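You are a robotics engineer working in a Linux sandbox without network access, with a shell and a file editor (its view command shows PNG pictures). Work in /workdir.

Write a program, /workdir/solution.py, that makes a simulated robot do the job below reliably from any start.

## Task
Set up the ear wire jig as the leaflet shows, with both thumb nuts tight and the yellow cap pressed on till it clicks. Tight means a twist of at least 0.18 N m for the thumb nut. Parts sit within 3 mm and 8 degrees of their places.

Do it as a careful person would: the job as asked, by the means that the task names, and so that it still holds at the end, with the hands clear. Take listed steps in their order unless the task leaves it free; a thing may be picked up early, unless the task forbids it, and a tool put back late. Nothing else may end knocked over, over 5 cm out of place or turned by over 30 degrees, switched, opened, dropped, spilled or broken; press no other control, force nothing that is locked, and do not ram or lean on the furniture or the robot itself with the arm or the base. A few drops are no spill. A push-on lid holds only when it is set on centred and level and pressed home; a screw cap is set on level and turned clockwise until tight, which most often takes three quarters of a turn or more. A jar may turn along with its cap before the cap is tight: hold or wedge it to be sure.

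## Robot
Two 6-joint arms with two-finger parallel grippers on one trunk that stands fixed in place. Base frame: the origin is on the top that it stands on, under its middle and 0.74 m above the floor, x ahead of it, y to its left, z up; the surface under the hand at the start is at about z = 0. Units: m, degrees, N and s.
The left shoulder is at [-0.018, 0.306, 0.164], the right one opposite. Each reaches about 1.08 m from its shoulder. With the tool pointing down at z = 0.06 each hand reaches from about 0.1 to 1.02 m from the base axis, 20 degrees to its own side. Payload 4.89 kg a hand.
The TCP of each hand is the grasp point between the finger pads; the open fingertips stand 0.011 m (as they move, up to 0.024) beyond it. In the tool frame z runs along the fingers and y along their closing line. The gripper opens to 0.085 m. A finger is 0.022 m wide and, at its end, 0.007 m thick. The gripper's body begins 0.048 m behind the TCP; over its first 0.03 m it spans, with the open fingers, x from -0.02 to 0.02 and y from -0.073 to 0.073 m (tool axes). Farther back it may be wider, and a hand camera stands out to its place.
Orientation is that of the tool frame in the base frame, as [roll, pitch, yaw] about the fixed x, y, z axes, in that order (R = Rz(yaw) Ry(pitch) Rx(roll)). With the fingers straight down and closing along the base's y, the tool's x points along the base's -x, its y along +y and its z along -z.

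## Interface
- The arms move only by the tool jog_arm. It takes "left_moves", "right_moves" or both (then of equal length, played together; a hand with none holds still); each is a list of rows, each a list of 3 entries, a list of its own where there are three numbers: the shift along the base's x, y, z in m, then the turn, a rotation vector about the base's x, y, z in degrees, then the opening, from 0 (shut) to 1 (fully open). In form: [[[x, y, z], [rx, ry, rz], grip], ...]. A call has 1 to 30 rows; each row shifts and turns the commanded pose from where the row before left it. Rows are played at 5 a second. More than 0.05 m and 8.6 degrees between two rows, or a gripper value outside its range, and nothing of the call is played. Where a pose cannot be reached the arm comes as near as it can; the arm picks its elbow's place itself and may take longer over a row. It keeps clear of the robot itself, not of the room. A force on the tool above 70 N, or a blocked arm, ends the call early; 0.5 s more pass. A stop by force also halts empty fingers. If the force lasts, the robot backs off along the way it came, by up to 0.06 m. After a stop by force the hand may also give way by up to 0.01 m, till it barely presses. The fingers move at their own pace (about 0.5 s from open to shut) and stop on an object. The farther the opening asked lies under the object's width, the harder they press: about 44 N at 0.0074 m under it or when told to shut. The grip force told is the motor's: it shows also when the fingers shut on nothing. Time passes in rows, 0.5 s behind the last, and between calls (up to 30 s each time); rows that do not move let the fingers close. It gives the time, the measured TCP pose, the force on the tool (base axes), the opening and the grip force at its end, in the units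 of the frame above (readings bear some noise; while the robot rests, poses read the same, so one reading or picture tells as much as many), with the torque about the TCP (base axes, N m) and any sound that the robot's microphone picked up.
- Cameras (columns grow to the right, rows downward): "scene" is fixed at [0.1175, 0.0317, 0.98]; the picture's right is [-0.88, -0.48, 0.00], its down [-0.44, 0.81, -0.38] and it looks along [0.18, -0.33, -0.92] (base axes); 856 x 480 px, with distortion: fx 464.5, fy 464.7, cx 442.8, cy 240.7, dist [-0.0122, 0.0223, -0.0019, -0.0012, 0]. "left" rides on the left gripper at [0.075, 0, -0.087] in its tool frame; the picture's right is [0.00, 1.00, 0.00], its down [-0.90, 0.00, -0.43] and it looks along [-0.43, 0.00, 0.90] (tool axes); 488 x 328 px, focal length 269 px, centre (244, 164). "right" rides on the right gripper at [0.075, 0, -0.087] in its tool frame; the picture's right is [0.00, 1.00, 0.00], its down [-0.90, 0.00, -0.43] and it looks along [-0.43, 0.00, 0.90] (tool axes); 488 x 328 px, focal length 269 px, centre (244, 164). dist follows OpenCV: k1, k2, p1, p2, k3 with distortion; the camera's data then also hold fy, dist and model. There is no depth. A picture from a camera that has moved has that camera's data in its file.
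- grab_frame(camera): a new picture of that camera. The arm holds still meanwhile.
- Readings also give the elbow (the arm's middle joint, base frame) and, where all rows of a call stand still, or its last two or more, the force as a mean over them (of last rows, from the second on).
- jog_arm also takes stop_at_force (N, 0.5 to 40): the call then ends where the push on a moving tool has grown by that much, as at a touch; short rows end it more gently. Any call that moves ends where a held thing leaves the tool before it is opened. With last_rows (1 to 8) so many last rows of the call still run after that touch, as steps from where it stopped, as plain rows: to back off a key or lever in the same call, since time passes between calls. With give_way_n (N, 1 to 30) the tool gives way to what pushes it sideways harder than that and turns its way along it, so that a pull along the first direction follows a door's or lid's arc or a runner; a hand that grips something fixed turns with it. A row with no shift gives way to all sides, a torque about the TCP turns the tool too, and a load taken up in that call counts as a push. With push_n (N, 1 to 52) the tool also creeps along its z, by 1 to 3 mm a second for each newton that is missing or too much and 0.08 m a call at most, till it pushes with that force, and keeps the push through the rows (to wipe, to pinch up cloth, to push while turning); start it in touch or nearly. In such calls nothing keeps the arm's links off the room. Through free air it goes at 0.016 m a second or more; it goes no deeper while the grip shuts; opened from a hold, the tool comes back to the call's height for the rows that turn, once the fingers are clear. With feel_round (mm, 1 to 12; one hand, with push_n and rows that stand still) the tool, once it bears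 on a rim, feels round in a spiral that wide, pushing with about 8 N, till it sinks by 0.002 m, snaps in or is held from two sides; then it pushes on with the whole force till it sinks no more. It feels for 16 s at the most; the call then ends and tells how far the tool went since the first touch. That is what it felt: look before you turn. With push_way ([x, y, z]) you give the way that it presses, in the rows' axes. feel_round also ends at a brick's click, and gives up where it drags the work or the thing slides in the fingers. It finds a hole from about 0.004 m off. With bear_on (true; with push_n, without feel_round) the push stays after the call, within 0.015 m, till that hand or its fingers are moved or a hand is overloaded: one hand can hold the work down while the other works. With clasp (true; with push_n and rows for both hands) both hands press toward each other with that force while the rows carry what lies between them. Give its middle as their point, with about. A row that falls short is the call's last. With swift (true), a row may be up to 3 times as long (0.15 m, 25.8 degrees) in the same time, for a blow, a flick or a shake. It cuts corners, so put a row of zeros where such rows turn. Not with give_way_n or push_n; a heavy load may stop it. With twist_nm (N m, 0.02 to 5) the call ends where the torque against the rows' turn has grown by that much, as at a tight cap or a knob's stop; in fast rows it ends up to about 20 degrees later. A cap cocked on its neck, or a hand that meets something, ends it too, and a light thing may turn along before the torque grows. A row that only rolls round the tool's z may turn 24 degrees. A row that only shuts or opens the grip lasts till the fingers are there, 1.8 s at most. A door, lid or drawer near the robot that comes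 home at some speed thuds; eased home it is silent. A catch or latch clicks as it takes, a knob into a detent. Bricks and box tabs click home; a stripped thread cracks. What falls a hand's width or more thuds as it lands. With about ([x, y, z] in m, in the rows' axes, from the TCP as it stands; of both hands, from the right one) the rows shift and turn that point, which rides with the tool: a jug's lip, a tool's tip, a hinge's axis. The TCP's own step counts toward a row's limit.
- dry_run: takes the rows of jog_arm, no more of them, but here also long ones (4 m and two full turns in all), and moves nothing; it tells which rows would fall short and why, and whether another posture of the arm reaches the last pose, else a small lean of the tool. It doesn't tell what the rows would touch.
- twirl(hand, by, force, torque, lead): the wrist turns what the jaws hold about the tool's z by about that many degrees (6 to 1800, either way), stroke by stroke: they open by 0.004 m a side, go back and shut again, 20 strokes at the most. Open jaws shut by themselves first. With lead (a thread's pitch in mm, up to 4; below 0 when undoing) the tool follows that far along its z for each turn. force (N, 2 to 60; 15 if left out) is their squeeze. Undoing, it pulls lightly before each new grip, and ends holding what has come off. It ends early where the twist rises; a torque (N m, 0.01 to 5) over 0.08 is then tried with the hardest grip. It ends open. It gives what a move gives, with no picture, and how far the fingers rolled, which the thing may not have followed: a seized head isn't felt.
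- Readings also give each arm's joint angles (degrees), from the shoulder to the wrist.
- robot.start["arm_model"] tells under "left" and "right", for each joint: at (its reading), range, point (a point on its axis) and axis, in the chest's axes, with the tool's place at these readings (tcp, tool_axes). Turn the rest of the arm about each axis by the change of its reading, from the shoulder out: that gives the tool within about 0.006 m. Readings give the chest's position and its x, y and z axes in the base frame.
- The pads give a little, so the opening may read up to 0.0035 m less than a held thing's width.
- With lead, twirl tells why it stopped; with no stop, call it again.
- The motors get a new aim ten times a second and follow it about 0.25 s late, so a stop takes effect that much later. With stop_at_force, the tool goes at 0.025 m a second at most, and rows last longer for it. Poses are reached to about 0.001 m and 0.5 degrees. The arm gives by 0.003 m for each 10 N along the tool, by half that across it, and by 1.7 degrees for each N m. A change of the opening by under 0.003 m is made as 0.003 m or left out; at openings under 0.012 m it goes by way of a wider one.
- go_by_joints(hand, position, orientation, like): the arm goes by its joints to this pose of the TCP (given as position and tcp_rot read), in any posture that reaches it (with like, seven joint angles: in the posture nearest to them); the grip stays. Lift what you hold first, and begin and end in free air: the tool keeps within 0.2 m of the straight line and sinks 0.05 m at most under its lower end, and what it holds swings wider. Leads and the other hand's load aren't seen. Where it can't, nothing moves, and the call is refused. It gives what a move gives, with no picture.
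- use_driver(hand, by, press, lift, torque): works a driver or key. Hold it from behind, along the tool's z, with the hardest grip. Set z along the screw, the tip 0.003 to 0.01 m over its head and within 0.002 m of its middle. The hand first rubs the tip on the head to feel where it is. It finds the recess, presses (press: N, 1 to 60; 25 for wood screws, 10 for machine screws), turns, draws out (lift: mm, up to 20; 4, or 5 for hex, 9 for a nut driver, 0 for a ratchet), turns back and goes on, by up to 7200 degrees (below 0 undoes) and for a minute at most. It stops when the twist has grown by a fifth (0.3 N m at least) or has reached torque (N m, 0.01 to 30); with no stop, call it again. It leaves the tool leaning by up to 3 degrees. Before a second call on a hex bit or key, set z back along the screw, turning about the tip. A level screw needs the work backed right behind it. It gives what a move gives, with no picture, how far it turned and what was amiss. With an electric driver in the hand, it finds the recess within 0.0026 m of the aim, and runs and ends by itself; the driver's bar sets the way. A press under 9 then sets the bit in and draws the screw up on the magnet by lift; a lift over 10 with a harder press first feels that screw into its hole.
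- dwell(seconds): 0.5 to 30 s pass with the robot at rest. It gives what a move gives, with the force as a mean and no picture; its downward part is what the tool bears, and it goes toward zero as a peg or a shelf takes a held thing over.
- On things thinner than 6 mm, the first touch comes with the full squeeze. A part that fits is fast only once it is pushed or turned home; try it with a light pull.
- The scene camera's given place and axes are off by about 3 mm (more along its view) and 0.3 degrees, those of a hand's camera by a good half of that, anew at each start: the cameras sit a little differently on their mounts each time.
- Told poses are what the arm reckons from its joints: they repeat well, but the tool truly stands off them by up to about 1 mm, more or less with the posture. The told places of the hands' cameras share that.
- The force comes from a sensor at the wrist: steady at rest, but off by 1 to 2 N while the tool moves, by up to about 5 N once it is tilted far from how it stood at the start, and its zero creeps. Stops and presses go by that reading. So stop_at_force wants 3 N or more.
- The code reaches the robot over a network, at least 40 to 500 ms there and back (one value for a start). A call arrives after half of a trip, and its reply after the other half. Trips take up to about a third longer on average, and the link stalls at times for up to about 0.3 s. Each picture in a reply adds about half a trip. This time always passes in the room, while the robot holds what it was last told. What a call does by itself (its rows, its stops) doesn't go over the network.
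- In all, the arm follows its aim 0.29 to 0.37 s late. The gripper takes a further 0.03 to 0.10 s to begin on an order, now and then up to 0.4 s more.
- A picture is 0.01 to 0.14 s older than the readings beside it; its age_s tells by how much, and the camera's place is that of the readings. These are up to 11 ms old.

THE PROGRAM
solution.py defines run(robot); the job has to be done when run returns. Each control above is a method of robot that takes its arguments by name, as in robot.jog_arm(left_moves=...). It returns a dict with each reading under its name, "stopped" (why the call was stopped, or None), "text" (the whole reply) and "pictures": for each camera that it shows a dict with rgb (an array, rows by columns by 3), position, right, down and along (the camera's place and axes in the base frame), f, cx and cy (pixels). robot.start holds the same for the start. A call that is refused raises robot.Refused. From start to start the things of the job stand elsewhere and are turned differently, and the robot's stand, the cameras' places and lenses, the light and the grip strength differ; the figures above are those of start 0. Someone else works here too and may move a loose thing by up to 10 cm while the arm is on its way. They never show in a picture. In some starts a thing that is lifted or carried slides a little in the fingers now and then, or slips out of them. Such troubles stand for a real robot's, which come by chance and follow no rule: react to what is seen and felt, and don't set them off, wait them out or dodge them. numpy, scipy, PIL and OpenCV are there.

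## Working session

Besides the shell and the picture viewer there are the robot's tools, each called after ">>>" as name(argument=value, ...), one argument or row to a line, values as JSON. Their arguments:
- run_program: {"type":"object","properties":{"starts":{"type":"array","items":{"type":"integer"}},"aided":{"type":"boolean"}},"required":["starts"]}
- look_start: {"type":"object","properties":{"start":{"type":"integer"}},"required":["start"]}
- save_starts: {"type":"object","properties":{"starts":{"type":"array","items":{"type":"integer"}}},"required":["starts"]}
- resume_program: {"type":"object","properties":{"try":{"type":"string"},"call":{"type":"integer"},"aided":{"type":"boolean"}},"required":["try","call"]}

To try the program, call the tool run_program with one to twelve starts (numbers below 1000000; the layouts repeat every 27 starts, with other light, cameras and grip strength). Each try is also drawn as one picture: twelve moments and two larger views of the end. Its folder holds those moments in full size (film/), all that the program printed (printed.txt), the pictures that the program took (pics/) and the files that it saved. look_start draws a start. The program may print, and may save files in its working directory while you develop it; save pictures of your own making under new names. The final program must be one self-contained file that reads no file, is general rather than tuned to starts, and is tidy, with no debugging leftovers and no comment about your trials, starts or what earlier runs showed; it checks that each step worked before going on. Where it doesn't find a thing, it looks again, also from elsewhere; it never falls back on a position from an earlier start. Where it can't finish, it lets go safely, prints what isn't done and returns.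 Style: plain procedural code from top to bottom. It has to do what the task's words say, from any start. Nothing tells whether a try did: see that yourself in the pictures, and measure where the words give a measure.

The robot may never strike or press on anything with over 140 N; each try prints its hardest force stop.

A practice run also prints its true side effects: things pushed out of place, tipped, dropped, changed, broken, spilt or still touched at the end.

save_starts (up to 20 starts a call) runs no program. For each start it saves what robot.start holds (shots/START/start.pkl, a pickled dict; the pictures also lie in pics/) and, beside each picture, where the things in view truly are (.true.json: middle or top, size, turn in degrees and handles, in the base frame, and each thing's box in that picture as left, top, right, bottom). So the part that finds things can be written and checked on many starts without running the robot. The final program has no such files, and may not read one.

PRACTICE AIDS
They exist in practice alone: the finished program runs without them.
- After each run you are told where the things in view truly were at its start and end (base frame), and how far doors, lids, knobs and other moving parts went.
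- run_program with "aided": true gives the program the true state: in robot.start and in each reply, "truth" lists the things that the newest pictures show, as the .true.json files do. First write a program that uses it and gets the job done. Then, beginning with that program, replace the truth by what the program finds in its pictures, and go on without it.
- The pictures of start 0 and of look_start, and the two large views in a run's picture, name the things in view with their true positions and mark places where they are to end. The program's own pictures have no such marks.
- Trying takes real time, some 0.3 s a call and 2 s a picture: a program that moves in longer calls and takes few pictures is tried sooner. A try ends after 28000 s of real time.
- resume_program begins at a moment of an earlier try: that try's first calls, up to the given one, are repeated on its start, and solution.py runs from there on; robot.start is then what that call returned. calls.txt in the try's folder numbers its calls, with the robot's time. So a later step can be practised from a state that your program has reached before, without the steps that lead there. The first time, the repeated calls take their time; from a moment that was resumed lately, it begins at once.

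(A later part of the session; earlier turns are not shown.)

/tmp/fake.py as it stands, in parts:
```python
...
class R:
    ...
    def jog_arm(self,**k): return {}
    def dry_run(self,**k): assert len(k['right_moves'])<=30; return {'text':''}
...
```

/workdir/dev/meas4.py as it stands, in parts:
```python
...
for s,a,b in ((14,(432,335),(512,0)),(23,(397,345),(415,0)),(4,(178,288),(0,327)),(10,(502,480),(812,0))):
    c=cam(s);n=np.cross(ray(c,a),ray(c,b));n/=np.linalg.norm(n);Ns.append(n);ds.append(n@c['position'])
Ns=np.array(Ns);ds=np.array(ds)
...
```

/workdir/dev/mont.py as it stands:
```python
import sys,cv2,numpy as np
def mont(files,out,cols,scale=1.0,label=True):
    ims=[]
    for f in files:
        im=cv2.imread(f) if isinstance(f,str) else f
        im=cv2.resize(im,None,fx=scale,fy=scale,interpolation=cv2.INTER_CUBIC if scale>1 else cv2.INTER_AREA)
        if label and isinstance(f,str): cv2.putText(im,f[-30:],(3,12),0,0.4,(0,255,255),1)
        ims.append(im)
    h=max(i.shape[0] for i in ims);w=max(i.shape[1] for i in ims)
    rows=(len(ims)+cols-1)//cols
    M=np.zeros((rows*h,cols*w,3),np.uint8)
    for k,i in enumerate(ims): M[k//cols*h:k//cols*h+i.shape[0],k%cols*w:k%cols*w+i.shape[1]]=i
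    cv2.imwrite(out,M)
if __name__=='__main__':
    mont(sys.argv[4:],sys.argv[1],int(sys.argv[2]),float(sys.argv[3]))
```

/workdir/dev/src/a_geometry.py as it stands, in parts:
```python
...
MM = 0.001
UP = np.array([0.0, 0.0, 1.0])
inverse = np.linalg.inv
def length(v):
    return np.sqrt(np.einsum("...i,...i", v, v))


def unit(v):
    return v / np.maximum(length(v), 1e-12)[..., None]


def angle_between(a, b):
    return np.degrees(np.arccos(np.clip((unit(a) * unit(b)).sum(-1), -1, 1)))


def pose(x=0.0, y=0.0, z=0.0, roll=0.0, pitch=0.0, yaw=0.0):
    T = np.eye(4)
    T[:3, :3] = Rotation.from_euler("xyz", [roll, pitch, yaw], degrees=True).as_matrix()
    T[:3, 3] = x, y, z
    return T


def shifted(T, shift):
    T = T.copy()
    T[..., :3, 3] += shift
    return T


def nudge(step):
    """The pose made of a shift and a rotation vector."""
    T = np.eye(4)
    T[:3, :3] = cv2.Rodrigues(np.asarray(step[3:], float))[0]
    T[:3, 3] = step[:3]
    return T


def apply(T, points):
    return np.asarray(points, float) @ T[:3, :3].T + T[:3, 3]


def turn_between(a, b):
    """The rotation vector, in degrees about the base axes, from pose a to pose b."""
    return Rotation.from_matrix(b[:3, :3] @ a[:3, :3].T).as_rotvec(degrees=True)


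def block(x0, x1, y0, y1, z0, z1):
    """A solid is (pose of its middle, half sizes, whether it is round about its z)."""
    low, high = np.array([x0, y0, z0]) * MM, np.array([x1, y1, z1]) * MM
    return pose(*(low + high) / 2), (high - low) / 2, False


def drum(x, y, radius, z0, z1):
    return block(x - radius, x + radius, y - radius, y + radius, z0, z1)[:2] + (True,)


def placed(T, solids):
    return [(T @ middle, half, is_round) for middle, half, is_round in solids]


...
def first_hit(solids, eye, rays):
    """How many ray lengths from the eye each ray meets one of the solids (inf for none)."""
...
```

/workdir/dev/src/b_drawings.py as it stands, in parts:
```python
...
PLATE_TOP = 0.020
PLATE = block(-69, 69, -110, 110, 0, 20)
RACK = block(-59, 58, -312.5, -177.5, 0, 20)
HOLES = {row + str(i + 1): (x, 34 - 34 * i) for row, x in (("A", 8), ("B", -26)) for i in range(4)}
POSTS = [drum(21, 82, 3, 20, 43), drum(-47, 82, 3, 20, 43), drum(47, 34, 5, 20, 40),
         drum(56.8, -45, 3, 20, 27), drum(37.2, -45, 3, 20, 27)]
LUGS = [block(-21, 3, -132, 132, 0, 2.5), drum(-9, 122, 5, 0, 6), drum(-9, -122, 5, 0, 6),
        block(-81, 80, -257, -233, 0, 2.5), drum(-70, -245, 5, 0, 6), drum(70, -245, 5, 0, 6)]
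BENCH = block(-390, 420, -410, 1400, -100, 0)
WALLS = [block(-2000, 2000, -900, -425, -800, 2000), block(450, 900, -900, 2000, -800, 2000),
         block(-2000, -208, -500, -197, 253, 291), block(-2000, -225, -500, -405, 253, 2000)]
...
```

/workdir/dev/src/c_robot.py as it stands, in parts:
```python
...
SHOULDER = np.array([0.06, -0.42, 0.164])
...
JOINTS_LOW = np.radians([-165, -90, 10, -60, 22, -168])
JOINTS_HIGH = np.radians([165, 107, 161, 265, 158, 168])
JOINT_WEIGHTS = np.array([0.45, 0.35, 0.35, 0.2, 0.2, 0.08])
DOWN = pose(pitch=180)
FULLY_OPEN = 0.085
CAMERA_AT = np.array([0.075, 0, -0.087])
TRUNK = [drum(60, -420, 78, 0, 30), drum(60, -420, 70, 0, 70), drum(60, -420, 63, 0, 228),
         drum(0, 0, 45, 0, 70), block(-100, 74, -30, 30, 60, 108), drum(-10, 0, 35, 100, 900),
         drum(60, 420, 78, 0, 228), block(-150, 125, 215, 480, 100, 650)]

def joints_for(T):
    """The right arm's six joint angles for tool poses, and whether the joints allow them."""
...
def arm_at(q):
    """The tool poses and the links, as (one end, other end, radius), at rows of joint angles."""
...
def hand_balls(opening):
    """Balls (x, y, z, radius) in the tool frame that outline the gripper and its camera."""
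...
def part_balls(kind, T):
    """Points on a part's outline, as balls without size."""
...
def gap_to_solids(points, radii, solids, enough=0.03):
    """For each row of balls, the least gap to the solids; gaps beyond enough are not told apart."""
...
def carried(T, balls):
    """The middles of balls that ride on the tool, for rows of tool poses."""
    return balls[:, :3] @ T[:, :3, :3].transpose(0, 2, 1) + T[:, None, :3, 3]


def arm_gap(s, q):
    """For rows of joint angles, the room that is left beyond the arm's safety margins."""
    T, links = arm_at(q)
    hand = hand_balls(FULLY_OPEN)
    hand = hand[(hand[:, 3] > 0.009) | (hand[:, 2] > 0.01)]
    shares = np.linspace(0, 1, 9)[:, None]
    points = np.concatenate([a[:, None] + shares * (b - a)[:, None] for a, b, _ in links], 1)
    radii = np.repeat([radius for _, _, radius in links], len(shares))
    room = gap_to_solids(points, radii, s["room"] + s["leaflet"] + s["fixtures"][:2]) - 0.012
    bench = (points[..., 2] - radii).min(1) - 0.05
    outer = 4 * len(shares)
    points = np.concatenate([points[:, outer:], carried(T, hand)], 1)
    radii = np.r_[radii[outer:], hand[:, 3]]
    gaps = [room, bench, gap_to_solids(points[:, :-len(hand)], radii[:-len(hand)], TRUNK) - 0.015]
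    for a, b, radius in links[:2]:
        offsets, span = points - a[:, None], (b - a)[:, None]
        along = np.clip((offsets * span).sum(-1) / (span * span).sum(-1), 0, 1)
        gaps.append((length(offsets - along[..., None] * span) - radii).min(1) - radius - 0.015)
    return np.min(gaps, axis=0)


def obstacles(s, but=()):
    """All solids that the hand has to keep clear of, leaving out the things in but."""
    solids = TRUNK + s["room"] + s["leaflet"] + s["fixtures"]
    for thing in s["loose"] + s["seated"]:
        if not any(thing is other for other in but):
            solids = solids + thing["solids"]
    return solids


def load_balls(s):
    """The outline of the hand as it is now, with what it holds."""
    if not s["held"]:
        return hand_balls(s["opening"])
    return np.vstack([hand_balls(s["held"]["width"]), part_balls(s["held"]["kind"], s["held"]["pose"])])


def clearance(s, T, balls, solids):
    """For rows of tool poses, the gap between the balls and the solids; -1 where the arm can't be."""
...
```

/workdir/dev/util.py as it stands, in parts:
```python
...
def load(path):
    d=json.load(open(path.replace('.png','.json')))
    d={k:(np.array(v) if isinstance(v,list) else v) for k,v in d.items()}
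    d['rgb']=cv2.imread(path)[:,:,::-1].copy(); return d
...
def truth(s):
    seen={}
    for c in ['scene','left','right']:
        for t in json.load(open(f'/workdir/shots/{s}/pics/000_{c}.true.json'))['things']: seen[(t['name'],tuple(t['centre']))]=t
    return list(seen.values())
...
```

```bash
cd /workdir && python - <<'E'
import re
p='dev/src/c_robot.py'
t=open(p).read()
a=t.index('def arm_gap'); b=t.index('def obstacles')
t=t[:a]+'''def arm_gap(s, q, opening):
    """For rows of joint angles, the room that is left beyond the arm's safety margins."""
    T, links = arm_at(q)
    hand = hand_balls(opening)
    hand = hand[(hand[:, 3] > 0.009) | (hand[:, 2] > hand[:, 2].max() - MM)]
    shares = np.linspace(0, 1, 9)[:, None]
    points = np.concatenate([a[:, None] + shares * (b - a)[:, None] for a, b, _ in links], 1)
    radii = np.repeat([radius for _, _, radius in links], len(shares))
    room = gap_to_solids(points, radii, s["room"] + s["leaflet"] + s["fixtures"][:2], 0.045) - 0.012
    bench = (points[..., 2] - radii).min(1) - 0.05
    outer = 4 * len(shares)
    points = np.concatenate([points[:, outer:], carried(T, hand)], 1)
    radii = np.r_[radii[outer:], hand[:, 3]]
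    gaps = [room, bench, gap_to_solids(points, radii, PEDESTAL, 0.055) - 0.022,
            gap_to_solids(points[:, :-len(hand)], radii[:-len(hand)], TRUNK, 0.045) - 0.012]
    for a, b, radius in links[:2]:
        offsets, span = points - a[:, None], (b - a)[:, None]
        along = np.clip(np.einsum("...i,...i", offsets, span) / length(span) ** 2, 0, 1)
        gaps.append((length(offsets - along[..., None] * span) - radii).min(1) - radius - 0.024)
    return np.min(gaps, axis=0)


'''+t[b:]
a=t.index('def load_balls')
t=t[:a]+'''def clearance(s, T, opening, solids, held=None):
    """For rows of tool poses, the hand's gap to the solids and the arm's spare room."""
    q, allowed = joints_for(T)
    balls = hand_balls(opening)
    if held:
        balls = np.vstack([balls, part_balls(held["kind"], held["pose"])])
    hand, arm = np.full((2, len(T)), -1.0)
    if allowed.any():
        arm[allowed] = arm_gap(s, q[allowed], opening)
        allowed = arm > -0.02
    if allowed.any():
        hand[allowed] = gap_to_solids(carried(T[allowed], balls), balls[:, 3], solids)
    return hand, arm


'''
t=t.replace('''TRUNK = [drum(60, -420, 78, 0, 30), drum(60, -420, 70, 0, 70), drum(60, -420, 63, 0, 228),
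         drum(0, 0, 45, 0, 70), block(-100, 74, -30, 30, 60, 108), drum(-10, 0, 35, 100, 900),
         drum(60, 420, 78, 0, 228), block(-150, 125, 215, 480, 100, 650)]''','''PEDESTAL = [drum(60, -420, 78, 0, 30), drum(60, -420, 70, 0, 70), drum(60, -420, 63, 0, 228)]
TRUNK = [drum(0, 0, 45, 0, 70), block(-100, 74, -30, 30, 60, 108), drum(-10, 0, 35, 100, 900),
         drum(60, 420, 78, 0, 228), block(-150, 125, 215, 480, 100, 650)]''')
t=t.replace('solids = TRUNK + s["room"]','solids = PEDESTAL + TRUNK + s["room"]')
t=t.replace('[165, 107, 161, 265, 158, 168]','[165, 107, 162, 265, 158, 168]')
open(p,'w').write(t)
E
cat > dev/src/d_motion.py <<'E'
# ---------------------------------------------------------------- moving the arm


class Trouble(Exception):
    """Something did not go as meant; the step is then tried anew."""


def note(s, reply):
    s["tool"] = pose(*reply["right_position"], *reply["right_tcp_rot"])
    s["width"], s["force"] = reply["right_opening"], np.array(reply["right_force"])
    return reply


def rows_through(poses, opening):
    return [[(b[:3, 3] - a[:3, 3]).tolist(), turn_between(a, b).tolist(), float(min(opening / FULLY_OPEN, 1))]
            for a, b in zip(poses, poses[1:])]


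def straight(a, b, pace=0.02):
    """The poses after a on the straight way to b, one for each row."""
    shift, turn = b[:3, 3] - a[:3, 3], turn_between(a, b)
    count = int(max(length(shift) / pace, length(turn) / 8)) + 1
    poses = []
    for share in np.arange(1, count + 1) / count:
        poses.append(shifted(a, share * shift))
        poses[-1][:3, :3] = Rotation.from_rotvec(share * turn, degrees=True).as_matrix() @ a[:3, :3]
    return poses


def play(s, poses, **options):
    """Take the tool through the poses, one row each, and keep track of the commanded pose."""
    for first in range(0, len(poses), 30):
        chain = [s["aim"], *poses[first:first + 30]]
        reply = note(s, s["robot"].jog_arm(right_moves=rows_through(chain, s["opening"]), **options))
        s["aim"] = s["tool"] if reply["stopped"] else chain[-1]
        if reply["stopped"]:
            break
    return reply


def move(s, poses, **options):
    """A move through free air, which has to arrive."""
    stopped = play(s, poses, **options)["stopped"]
    miss, turn = s["tool"][:3, 3] - s["aim"][:3, 3], turn_between(s["aim"], s["tool"])
    if stopped or length(miss) > 0.006 or length(turn) > 3:
        s["aim"] = s["tool"]
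        raise Trouble(stopped or "the arm fell short")
    # The commanded pose is not told, so its estimate is drawn toward each reading.
    s["aim"] = shifted(s["aim"], miss * (0.3 if length(miss) < 0.0012 else 0.8))
    s["aim"][:3, :3] = Rotation.from_rotvec(0.3 * turn, degrees=True).as_matrix() @ s["aim"][:3, :3]


def set_opening(s, opening):
    s["opening"] = opening
    play(s, [s["aim"]])


def joint_way(a, b, pace=0.02):
    """The tool poses, about pace apart, as the joints go evenly from a to b."""
    return arm_at(np.linspace(a, b, int(length((b - a) * JOINT_WEIGHTS) / pace) + 2))[0]


def route(s, start, goal, opening, held):
    """Joint angles to go through from start to goal, clear of all that is known; None if none are found."""
    solids = obstacles(s)

    def gaps(poses):
        hand, arm = clearance(s, poses, opening, solids, held)
        return np.minimum(hand, arm + 0.005)

    ends = np.array([start, goal])
    end_joints, end_gaps = joints_for(ends)[0], gaps(ends)
    outward = unit((ends[:, :3, 3] - SHOULDER) * [1, 1, 0])
    posts = [shifted(ends, up * UP + out * outward) for up in (0, 0.03, 0.08, 0.2) for out in (0, 0.08, -0.08)]
    posts = np.vstack(posts[1:] + [[pose(0.35, -0.42, z) @ DOWN for z in (0.12, 0.35)]])
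    nodes = [np.r_[pan, q[1:5], roll] for q in joints_for(posts)[0]
             for pan, roll in np.linspace(*end_joints[:, [0, 5]], 3).tolist() + [q[[0, 5]]]]
    nodes = np.unique(np.round(nodes, 4), axis=0)
    nodes = np.vstack([end_joints, nodes[gaps(arm_at(nodes)[0]) > 0.015]])
    costs = length((nodes[:, None] - nodes) * JOINT_WEIGHTS) + 0.03
    free = set()
    for _ in range(150):
        total, before = dijkstra(costs, indices=1, return_predecessors=True)
        if total[0] > 100:
            break
        way = [0]
        while way[-1] != 1:
            way.append(before[way[-1]])
        for i, j in set(zip(way, way[1:])) - free:
            poses = joint_way(nodes[i], nodes[j], 0.015)
            away = length(poses[:, None, :3, 3] - ends[:, :3, 3])
            if (gaps(poses) < np.minimum(0.015, (end_gaps - 0.001 + 0.1 * away).min(1))).any():
                costs[i, j] = costs[j, i] = 1000
                break
            free.add((i, j))
        else:
            return nodes[way]
    return None


def paced(corners, pace):
    """Row poses along a route, easing in and out."""
    fine = np.vstack([joint_way(a, b, 0.002) for a, b in zip(corners, corners[1:])])
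    turns = Rotation.from_matrix(fine[1:, :3, :3] @ fine[:-1, :3, :3].transpose(0, 2, 1)).magnitude()
    rows = np.r_[0, np.maximum(length(np.diff(fine[:, :3, 3], axis=0)) / pace, np.degrees(turns) / 7).cumsum()]
    steps = np.r_[0.4, np.ones(int(rows[-1]) + 1), 0.4, 0.1]
    marks = np.searchsorted(rows, steps.cumsum()[:-1] / steps.sum() * rows[-1])
    return list(fine[marks]) + [fine[-1]]


def within_reach(s, poses):
    """Ask the robot whether it could follow the poses."""
    some = [poses[i] for i in np.unique(np.linspace(0, len(poses) - 1, 30).round().astype(int))]
    try:
        text = s["robot"].dry_run(right_moves=rows_through([s["aim"]] + some, s["opening"]))["text"]
    except s["robot"].Refused:
        return False
    return "would fall short" not in text


def travel(s, goal, beyond=()):
    """Go to goal if there is a clear way, and if the arm could go on from there; tell whether it went."""
    corners = route(s, s["aim"], goal, max(s["opening"], s["width"]), s["held"])
    if corners is None:
        return False
    poses = paced(corners, 0.025 if s["held"] else 0.04)
    if not within_reach(s, poses + list(beyond)):
        return False
    move(s, poses)
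    return True


E
cat > dev/src/e_camera.py <<'E'
# ---------------------------------------------------------------- the hand camera


def pixels(view, points):
    """Where points lie in a view, in array coordinates."""
    local = (points - view["eye"][:3, 3]) @ view["eye"][:3, :3]
    return view["f"] * local[..., :2] / np.maximum(local[..., 2:], 0.01) + view["centre"]


def rays_through(view, at):
    flat = (np.asarray(at, float) - view["centre"]) / view["f"]
    return flat @ view["eye"][:3, :2].T + view["eye"][:3, 2]


def on_level(view, at, height):
    """The points at a height that are seen at these pixels."""
    rays = rays_through(view, at)
    return view["eye"][:3, 3] + rays * (height - view["eye"][2, 3]) / np.minimum(rays[..., 2:], -1e-6)


def sample(image, at, mode=cv2.INTER_NEAREST):
    """An image's values at rows of pixels; zero outside of it."""
    return cv2.remap(image, np.float32(at), None, mode)


def arm_solids(T):
    """The arm's links as round solids, a little larger than they are."""
    solids = []
    for a, b, radius in arm_at(joints_for(T)[0])[1][:6]:
        middle = pose(*(a + b) / 2)
        middle[:3, :3] = np.linalg.svd([b - a])[2][::-1].T
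        solids.append((middle, np.array([radius, radius, length(b - a) / 2 + radius]) + 0.008, True))
    return solids


def make_view(s, picture):
    """A picture with its camera's pose and a mask of where the hand is not in the way."""
    told = pose(*picture["position"])
    told[:3, :3] = Rotation.from_matrix(np.c_[picture["right"], picture["down"], picture["along"]]).as_matrix()
    view = dict(told=told, eye=told @ s["mount"], f=picture["f"], tool=s["tool"],
                centre=np.array([picture["cx"], picture["cy"]]) - 0.5,
                image=cv2.GaussianBlur(np.float32(picture["rgb"]), (0, 0), 0.6),
                open=np.ones(picture["rgb"].shape[:2], np.uint8),
                screens=arm_solids(s["tool"]) + PEDESTAL + TRUNK)
    balls = hand_balls(s["width"])
    rim = np.vstack([np.eye(3), -np.eye(3)])
    for side, (near, far) in itertools.product((-1, 1), ((-0.026, 1), (-0.08, -0.005))):
        some = balls[(side * balls[:, 1] >= 0) & (balls[:, 2] > near) & (balls[:, 2] < far)]
        at = pixels(view, apply(s["tool"], (some[:, None, :3] + some[:, None, 3:] * rim).reshape(-1, 3)))
        cv2.fillConvexPoly(view["open"], cv2.convexHull(np.int32(np.round(at))), 0)
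    return view


def snap(s):
    return make_view(s, s["robot"].grab_frame(camera="right")["pictures"]["right"])


def look_at(s, point, away, lean=0, side=None, yaw=None, unlike=()):
    """Take a picture of a point from about that far away, and lean degrees off straight above.

    Where it can, the camera stands on the given side of the point (a bearing in degrees), with the
    tool at the given yaw, and sees the point from another direction than the views in unlike did.
    """
    stands = [(0, 0)] + list(itertools.product((15, 28, 40), range(0, 360, 30)))
    leans, sides, yaws, aways = np.array([(*stand, turn, away * more) for stand in stands
                                          for turn in range(0, 360, 30) for more in (1, 1.3)]).T
    bearing = np.radians(sides)
    tipped = Rotation.from_rotvec(leans[:, None] * np.c_[-np.sin(bearing), np.cos(bearing), 0 * bearing], degrees=True)
    toward = tipped.apply(UP)
    T = np.tile(np.eye(4), (len(leans), 1, 1))
    T[:, :3, :3] = (tipped * Rotation.from_euler("yz", np.c_[0 * yaws + 199, yaws], degrees=True)).as_matrix()
    T[:, :3, 3] = point + aways[:, None] * toward - T[:, :3, :3] @ CAMERA_AT
    cost = length((joints_for(T)[0] - joints_for(s["aim"])[0]) * JOINT_WEIGHTS)
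    cost += np.abs(leans - lean) / 25 + 3 * (aways / away - 1)
    for wanted, offered in ((side, sides), (yaw, yaws)):
        if wanted is not None:
            cost += np.abs((offered - wanted + 180) % 360 - 180) / 30
    for view in unlike:
        cost += np.maximum(0, 1 - angle_between(toward, view["eye"][:3, 3] - point) / 35) * 4
    screens = PEDESTAL + TRUNK + s["room"][1:] + s["leaflet"]
    for spot in apply(pose(*point), [(0, 0, 0), (0.02, 0, 0), (-0.02, 0, 0), (0, 0.02, 0), (0, -0.02, 0)]):
        cost += first_hit(screens, spot, toward) < aways
    for some in np.array_split(np.argsort(cost), 15):
        hand, arm = clearance(s, T[some], max(s["opening"], s["width"]), obstacles(s), s["held"])
        for i in some[(hand > 0.02) & (arm > 0.008)][:8]:
            if first_hit(arm_solids(T[i]), point, toward[i:i + 1])[0] > aways[i] and travel(s, T[i]):
                return snap(s)
    raise Trouble("there is no way to get a look")


def outline(solids, bores, eye, spacing=0.002):
    """Points and tangents along the edges of solids and of their bores that are seen from the eye."""
    points, tangents = [], []

    def line(a, b):
        count = int(length(b - a) / spacing) + 1
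        points.append(a + (b - a) * (np.arange(count)[:, None] + 0.5) / count)
        tangents.append(np.tile(unit(b - a), (count, 1)))

    def ring(T, radius, z):
        a = np.linspace(0, 2 * np.pi, max(12, int(2 * np.pi * radius / spacing)), endpoint=False)
        points.append(apply(T, np.c_[radius * np.cos(a), radius * np.sin(a), z + 0 * a]))
        tangents.append(np.c_[-np.sin(a), np.cos(a), 0 * a] @ T[:3, :3].T)

    for T, half, is_round in solids:
        if is_round:
            x, y, _ = (eye - T[:3, 3]) @ T[:3, :3]
            for sign in (-1, 1):
                ring(T, half[0], sign * half[2])
                if np.hypot(x, y) > half[0]:
                    a = np.arctan2(y, x) + sign * np.arccos(half[0] / np.hypot(x, y))
                    line(*apply(T, [(np.cos(a), np.sin(a), z) * half for z in (-1, 1)]))
        else:
            for axis, u, v in itertools.product(range(3), (-1, 1), (-1, 1)):
                line(*apply(T, np.roll([[-1, u, v], [1, u, v]], axis, 1) * half))
    for x, y, radius, z, _ in bores:
        ring(shifted(np.eye(4), [x * MM, y * MM, 0]), radius * MM, z * MM)
    points, tangents = np.vstack(points), np.vstack(tangents)
    seen = first_hit(solids, eye, unit(points - eye)) > length(points - eye) - 0.0005
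    seen &= np.abs((unit(points - eye) * tangents).sum(1)) < 0.96
    return points[seen], tangents[seen]


def nearest_edges(view, points, tangents, reach):
    """For outline points: the picture's normals, how far along them an edge lies, and its strength."""
    at = pixels(view, points)
    normals = unit(pixels(view, points + 1e-4 * tangents) - at) @ [[0, -1], [1, 0]]
    steps = np.arange(-reach - 1, reach + 1.1, 0.5)
    profile = sample(view["image"], at[:, None] + steps[:, None] * normals[:, None], cv2.INTER_CUBIC)
    slope = length(profile[:, 2:] - profile[:, :-2])
    before, here, after = slope[:, :-2], slope[:, 1:-1], slope[:, 2:]
    peaks = here * (here > before) * (here >= after) * np.exp(-0.85 * (steps[2:-2] / reach) ** 2)
    best = np.arange(len(at)), peaks.argmax(1)
    bend = np.minimum(before[best] - 2 * here[best] + after[best], -1e-6)
    return normals, steps[2:-2][best[1]] + 0.25 * (before[best] - after[best]) / bend, peaks[best]


def in_sight(view, points, screens=(), margin=4):
    """Which points are in the picture, with neither the robot nor one of the screens before them."""
    around = margin * np.array([(0, 0), (1, 0), (-1, 0), (0, 1), (0, -1)])
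    eye = view["eye"][:3, 3]
    clear = first_hit(view["screens"] + list(screens), eye, unit(points - eye)) > length(points - eye) - 0.001
    return clear & sample(view["open"], pixels(view, points)[:, None] + around).all(1)


def fit(views, edges, T, spread, reaches, screens=(), mount_spread=np.zeros(6)):
    """Move a shape, and perhaps the camera on its mount, till its outline lies on the pictures' edges.

    edges(eye) gives the outline in the shape's frame.  The spreads tell how far off each of three
    shifts and three turns may be.  Returns the pose, the mount's change, and the share of the
    outline that has an edge under it.
    """
    spreads = np.r_[spread, mount_spread]
    change, found, mount, support = np.zeros(12), T, np.eye(4), 0.0
    for reach in reaches:
        slopes, misses, total = [np.zeros((0, 12))], [np.zeros(0)], 1
        for view in views:
            view = dict(view, eye=view["eye"] @ mount)
            axes, eye = view["eye"][:3, :3], view["eye"][:3, 3]
            points, tangents = edges(apply(inverse(found), eye))
            points, tangents = apply(found, points), tangents @ found[:3, :3].T
            seen = in_sight(view, points, screens, reach + 1.5)
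            if seen.any():
                points = points[seen]
                normals, offsets, strength = nearest_edges(view, points, tangents[seen], reach)
                local = (points - eye) @ axes
                slope = np.c_[normals, -(normals * local[:, :2]).sum(1) / local[:, 2]] * view["f"] / local[:, 2:]
                push = slope @ axes.T
                slopes.append(np.c_[push, np.cross(points - found[:3, 3], push),
                                    -slope, -np.cross(local, slope)][strength > 5] * spreads)
                misses.append(offsets[strength > 5])
                total += len(points)
        slopes = np.vstack(slopes)
        misses = np.concatenate(misses) + slopes @ change
        for scale in np.geomspace(reach, 0.15 * reach, 5):
            weights = 1 / (1 + ((misses - slopes @ change) / scale) ** 2)
            change = np.linalg.solve(slopes.T * weights @ slopes + np.eye(12), slopes.T * weights @ misses)
        step, mount = nudge((change * spreads)[:6]), nudge((change * spreads)[6:])
        found = shifted(T, step[:3, 3])
        found[:3, :3] = step[:3, :3] @ T[:3, :3]
        support = (np.abs(misses - slopes @ change) < 0.7).sum() / total
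    return found, mount, support


E
cat > dev/src/f_jig.py <<'E'
# ---------------------------------------------------------------- finding the jig and its leaflet

LEVEL = np.array([0.01, 0.01, 0, 0, 0, 0.1])


def plate_edges(eye):
    """The rim of the plate's top and the rims of its holes."""
    points, tangents = outline([PLATE], [(x, y, 4.2, 20, 1) for x, y in HOLES.values()], eye, 0.006)
    top = points[:, 2] > PLATE_TOP - 1e-6
    return points[top], tangents[top]


def match_plate(view):
    """The jig's pose that suits a view best, and how well: the plate's rim and holes seen from above."""
    grain, half = 0.002, 70
    x, y = np.mgrid[-0.02:0.8:grain, -1.1:0.3:grain]
    at = pixels(view, np.dstack([x, y, 0 * x + PLATE_TOP]))
    above = np.log(sample(view["image"], at, cv2.INTER_LINEAR) + 10)
    shown = cv2.erode(sample(view["open"], at), np.ones((11, 11)))
    rims = np.minimum(length(np.dstack([cv2.Sobel(above, -1, 1, 0), cv2.Sobel(above, -1, 0, 1)])), 0.6) * shown
    pits = np.minimum(cv2.morphologyEx(above.mean(2), cv2.MORPH_BLACKHAT, np.ones((7, 7))), 0.6) * shown
    x, y = np.mgrid[-half:half + 1, -half:half + 1] * grain
    best = 0, np.eye(4)
    for yaw in range(-30, 31, 2):
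        spots = apply(pose(yaw=-yaw), np.dstack([x, y, 0 * x]))[..., :2]
        beyond = (np.abs(spots) - PLATE[1][:2]).max(2)
        off_hole = np.min([length(spots - np.array(hole) * MM) for hole in HOLES.values()], 0)
        score = 0
        for image, on, off in ((rims, np.abs(beyond) < 0.002, np.abs(beyond + 0.006) < 0.002),
                               (pits, off_hole < 0.004, np.abs(off_hole - 0.008) < 0.002)):
            score = score + cv2.filter2D(image, -1, np.float32(on / on.sum() - off / off.sum()))
        row, column = np.unravel_index(score.argmax(), score.shape)
        if score.max() > best[0]:
            best = score.max(), pose(row * grain - 0.02, column * grain - 1.1, yaw=yaw)
    return fit([view], plate_edges, best[1], LEVEL + [0, 0, 0.003, 0, 0, 0], (3, 2, 1.5))[::2]


def set_jig(s, T):
    s["jig"] = T
    s["room"] = placed(T, [BENCH] + WALLS)
    s["fixtures"] = placed(T, [PLATE, RACK] + POSTS + LUGS)


def clear_the_stage(s):
    """Lift both hands, and put the left one aside."""
    start = s["robot"].start
    left = pose(*start["left_position"], *start["left_tcp_rot"])
    raised = pose(0.42, left[1, 3], 0.42) @ DOWN
    way = [left] + straight(left, raised, 0.04) + straight(raised, pose(0.42, 0.5, 0.42) @ DOWN, 0.045)
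    for first in range(0, len(way) - 1, 30):
        if s["robot"].jog_arm(left_moves=rows_through(way[first:first + 31], FULLY_OPEN))["stopped"]:
            raise Trouble("the left arm could not be put aside")
    move(s, straight(s["aim"], shifted(s["aim"], max(0, 0.42 - s["aim"][2, 3]) * UP), 0.03))


def find_jig(s):
    """Look for the plate from high up, from one place after another."""
    for x, y in ((0.33, -0.42), (0.3, -0.25), (0.3, -0.55), (0.3, -0.05)):
        if travel(s, pose(x, y, 0.4, pitch=12) @ DOWN):
            T, support = match_plate(snap(s))
            if support > 0.55:
                return set_jig(s, shifted(T, -T[2, 3] * UP))
    raise Trouble("the jig's plate was not found")


def calibrate(s):
    """Find how the camera sits on its mount, from views of the plate with the hand turned all ways."""
    middle = apply(s["jig"], [0, 0, PLATE_TOP])
    views = [look_at(s, middle, away, lean, yaw=yaw) for away, lean, yaw in
             ((0.24, 15, -150), (0.2, 15, -80), (0.27, 0, -10), (0.2, 15, 50), (0.24, 15, 120))]
    T, mount, support = fit(views, plate_edges, s["jig"], LEVEL + [0, 0, 0.0002, 0, 0, 0], (8, 6, 4, 3, 2, 1.5, 1.5),
                            placed(s["jig"], POSTS), [0.003] * 3 + [0.006] * 3)
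    if support < 0.5:
        raise Trouble("the plate does not look like the jig's")
    s["mount"] = s["mount"] @ mount
    set_jig(s, T)
    return [dict(view, eye=view["told"] @ s["mount"]) for view in views]


E
cat > dev/lib.py <<'E'
# loads the solution's sources into the caller's namespace, plus helpers to load saved pictures as views
import glob,pickle,json,os,sys,time
for _f in sorted(glob.glob('/workdir/dev/src/[a-y]*.py')): exec(compile(open(_f).read(),_f,'exec'))
np.set_printoptions(suppress=True,precision=4,linewidth=160)
def picture(path):
    d=json.load(open(path.replace('.png','.json')))
    d={k:(np.array(v) if isinstance(v,list) else v) for k,v in d.items()}
    d['rgb']=cv2.imread(path)[:,:,::-1].copy(); return d
def blank(): return dict(room=[],leaflet=[],fixtures=[],loose=[],seated=[],held=None,opening=0.085,width=0.085,mount=np.eye(4))
def save(name,im): cv2.imwrite(name,np.ascontiguousarray(np.clip(im,0,255).astype(np.uint8)[:,:,::-1]) if im.ndim==3 else im)
def grid(ims,cols):
    h=max(i.shape[0] for i in ims);w=max(i.shape[1] for i in ims)
    M=np.zeros(((len(ims)+cols-1)//cols*h,cols*w,3),np.uint8)
    for k,i in enumerate(ims): M[k//cols*h:k//cols*h+i.shape[0],k%cols*w:k%cols*w+i.shape[1]]=np.clip(i if i.ndim==3 else i[...,None],0,255)
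    return M
def xyz(T): return np.r_[T[:3,3]*1000,Rotation.from_matrix(T[:3,:3]).as_euler('xyz',degrees=True)].round(1)
OFFY=[0,-.05,-.3,0,-.3,0,0,0,-.1,-.3,-.2,-.2,0,-.15,0,-.1,0,-.2,-.3,-.05,0,-.2,-.35,-.05,0,-.2,0]
def off(s): return np.array([-.05 if s%27==15 else 0,OFFY[s%27],0])
E
cat > /tmp/t.py <<'E'
exec(open('/workdir/dev/lib.py').read())
ims=[]
for n in range(40):
    d=pickle.load(open(f'/workdir/shots/{n}/start.pkl','rb'))
    s=blank();note(s,d)
    v=make_view(s,d['pictures']['right']);t=time.time()
    T,sup=match_plate(v)
    print(n,xyz(shifted(T,-off(n))),round(sup,2),round(time.time()-t,2))
    im=v['image'].copy();im[v['open']==0]+=[0,60,0];ims.append(im)
save('/workdir/dev/m1.png',grid(ims[:12],4))
E
python /tmp/t.py
```

```text
0 [ 545.9 -385.4    0.7    0.     0.     2.7] 0.35 1.11
1 [ 330.4 -278.1    1.1    0.     0.     0. ] 0.98 1.31
2 [ 331.4 -280.7   -0.9    0.     0.     0.1] 0.7 1.3
3 [ 792.6 -570.6    0.3    0.     0.    -0.5] 0.22 1.03
4 [ 329.9 -281.3   -0.2    0.     0.    -0.2] 0.67 1.05
5 [ 330.3 -279.3    1.5    0.     0.     0.2] 0.92 1.13
6 [ 327.6 -281.1    1.2    0.     0.     0.2] 0.96 1.14
7 [ 330.1 -280.2    1.     0.     0.     0.1] 0.97 1.02
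8 [ 329.8 -279.9   -0.3    0.     0.     0.1] 0.96 0.92
9 [ 329.1 -281.3   -0.8    0.     0.     0. ] 0.74 0.93
10 [ 331.4 -278.3   -1.7    0.     0.     0. ] 0.9 1.0
11 [ 330.2 -279.3    1.8    0.     0.     0. ] 0.77 0.96
12 [ 328.7 -277.1    0.5    0.     0.    -0. ] 0.99 1.07
13 [ 325.2 -278.7    0.7    0.     0.     0.1] 0.76 1.23
14 [ 325.8 -281.2    1.     0.     0.     0.5] 0.79 1.18
15 [ 328.9 -281.5    1.3    0.     0.     0.2] 0.83 1.11
16 [ 772.3 -424.5   -1.1    0.     0.    21.4] 0.4 1.1
17 [ 328.5 -282.    -0.8    0.     0.     0.1] 0.71 1.2
18 [ 328.8 -278.9   -0.3    0.     0.     0. ] 0.99 1.22
19 [ 333.3 -278.3    0.2    0.     0.    -0. ] 0.96 1.09
20 [ 330.2 -280.4    2.4    0.     0.     0. ] 0.8 1.11
21 [ 332.2 -277.7    1.4    0.     0.    -0. ] 0.84 1.01
22 [ 277.5 -280.     1.8    0.     0.     0. ] 0.73 1.03
23 [ 293.1 -526.7   -1.5    0.     0.     0.3] 0.44 1.16
24 [ 615.9 -415.6   -0.     0.     0.    -3.2] 0.32 1.16
25 [ 327.1 -281.5   -1.9    0.     0.    -0. ] 0.93 1.11
26 [ 333.  -277.     1.3    0.     0.     0.2] 0.85 1.14
27 [ 651.3 -567.    -0.1    0.     0.     0.1] 0.27 1.08
28 [ 328.6 -279.    -0.2    0.     0.     0.2] 0.94 1.19
29 [ 326.3 -281.5    1.     0.     0.     0.1] 0.75 1.11
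30 [ 328.3 -278.2    3.2    0.     0.     0. ] 0.71 1.19
31 [ 330.4 -280.2    4.     0.     0.    -0. ] 0.97 1.14
32 [ 328.  -281.8    1.2    0.     0.     0.3] 0.88 1.0
33 [ 326.8 -279.2    3.6    0.     0.    -0.1] 0.75 1.12
34 [ 327.8 -280.2    0.4    0.     0.     0. ] 0.72 0.95
35 [ 326.1 -278.    -0.3    0.     0.     0.4] 0.98 0.98
36 [ 331.1 -279.5    1.7    0.     0.    -0.1] 0.75 1.0
37 [ 328.7 -278.6   -0.8    0.     0.     0.1] 0.92 1.06
38 [ 329.6 -279.4    3.8    0.     0.    -0.1] 0.66 1.07
39 [ 327.  -280.8   -0.7    0.     0.     0.1] 0.88 1.09
```

View /workdir/dev/m1.png

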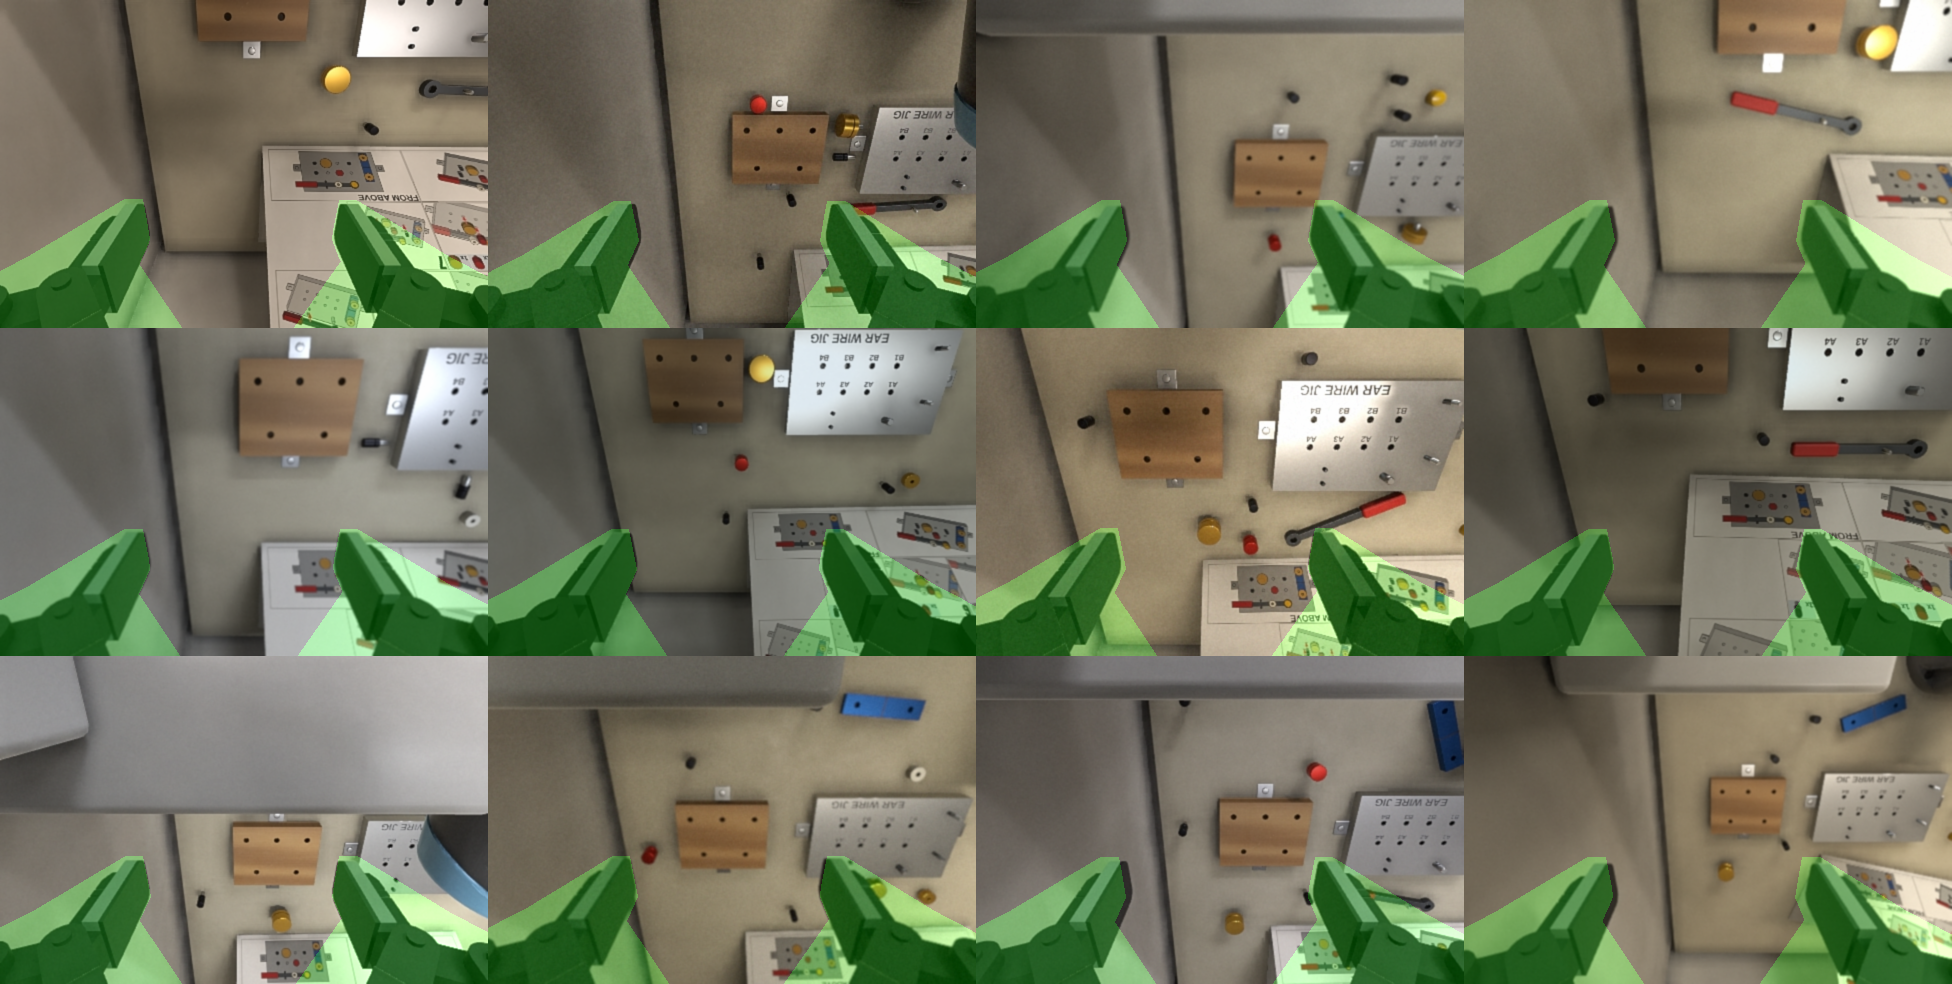

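```bash
cd /workdir && sed -i 's/-.05 if s%27==15 else 0/-.05 if s%27 in (15,22) else 0/' dev/lib.py dev/util.py && cat > /tmp/t.py <<'E'
import sys; sys.path.insert(0,'dev')
from util import *
for s in range(27):
    print(s,[( (np.array(t['centre'])-off(s)-[.331,-.28,0]).round(3).tolist(),t['yaw'],t['size']) for t in truth(s) if t['name']=='leaflet' and t['centre'][1]-off(s)[1]<0.1])
E
python /tmp/t.py; python dev/mont.py dev/m1.png 2 1 shots/1/pics/000_scene.png shots/11/pics/000_scene.png shots/19/pics/000_scene.png shots/23/pics/000_scene.png
```

```text
0 [([0.294, -0.017, 0.133], -90.0, [0.42, 0.193, 0.265])]
1 []
2 []
3 [([0.282, 0.053, 0.133], -91.0, [0.42, 0.193, 0.265])]
4 []
5 [([0.299, 0.046, 0.133], -89.0, [0.42, 0.193, 0.265])]
6 [([0.29, 0.004, 0.133], -89.0, [0.42, 0.193, 0.265])]
7 [([0.259, -0.017, 0.133], -92.0, [0.42, 0.193, 0.265])]
8 []
9 []
10 []
11 []
12 [([0.284, -0.03, 0.133], -89.0, [0.42, 0.193, 0.265])]
13 []
14 [([0.274, -0.061, 0.133], -88.0, [0.42, 0.193, 0.265])]
15 []
16 [([0.264, -0.06, 0.133], -93.0, [0.42, 0.193, 0.265])]
17 []
18 []
19 [([0.282, 0.042, 0.133], -93.0, [0.42, 0.193, 0.265])]
20 [([0.261, -0.023, 0.133], -91.0, [0.42, 0.193, 0.265])]
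21 [([0.297, -0.048, 0.133], -91.0, [0.42, 0.193, 0.265])]
22 []
23 []
24 [([0.293, -0.035, 0.133], -92.0, [0.42, 0.193, 0.265])]
25 []
26 [([0.268, -0.098, 0.133], -90.0, [0.42, 0.193, 0.265])]
```

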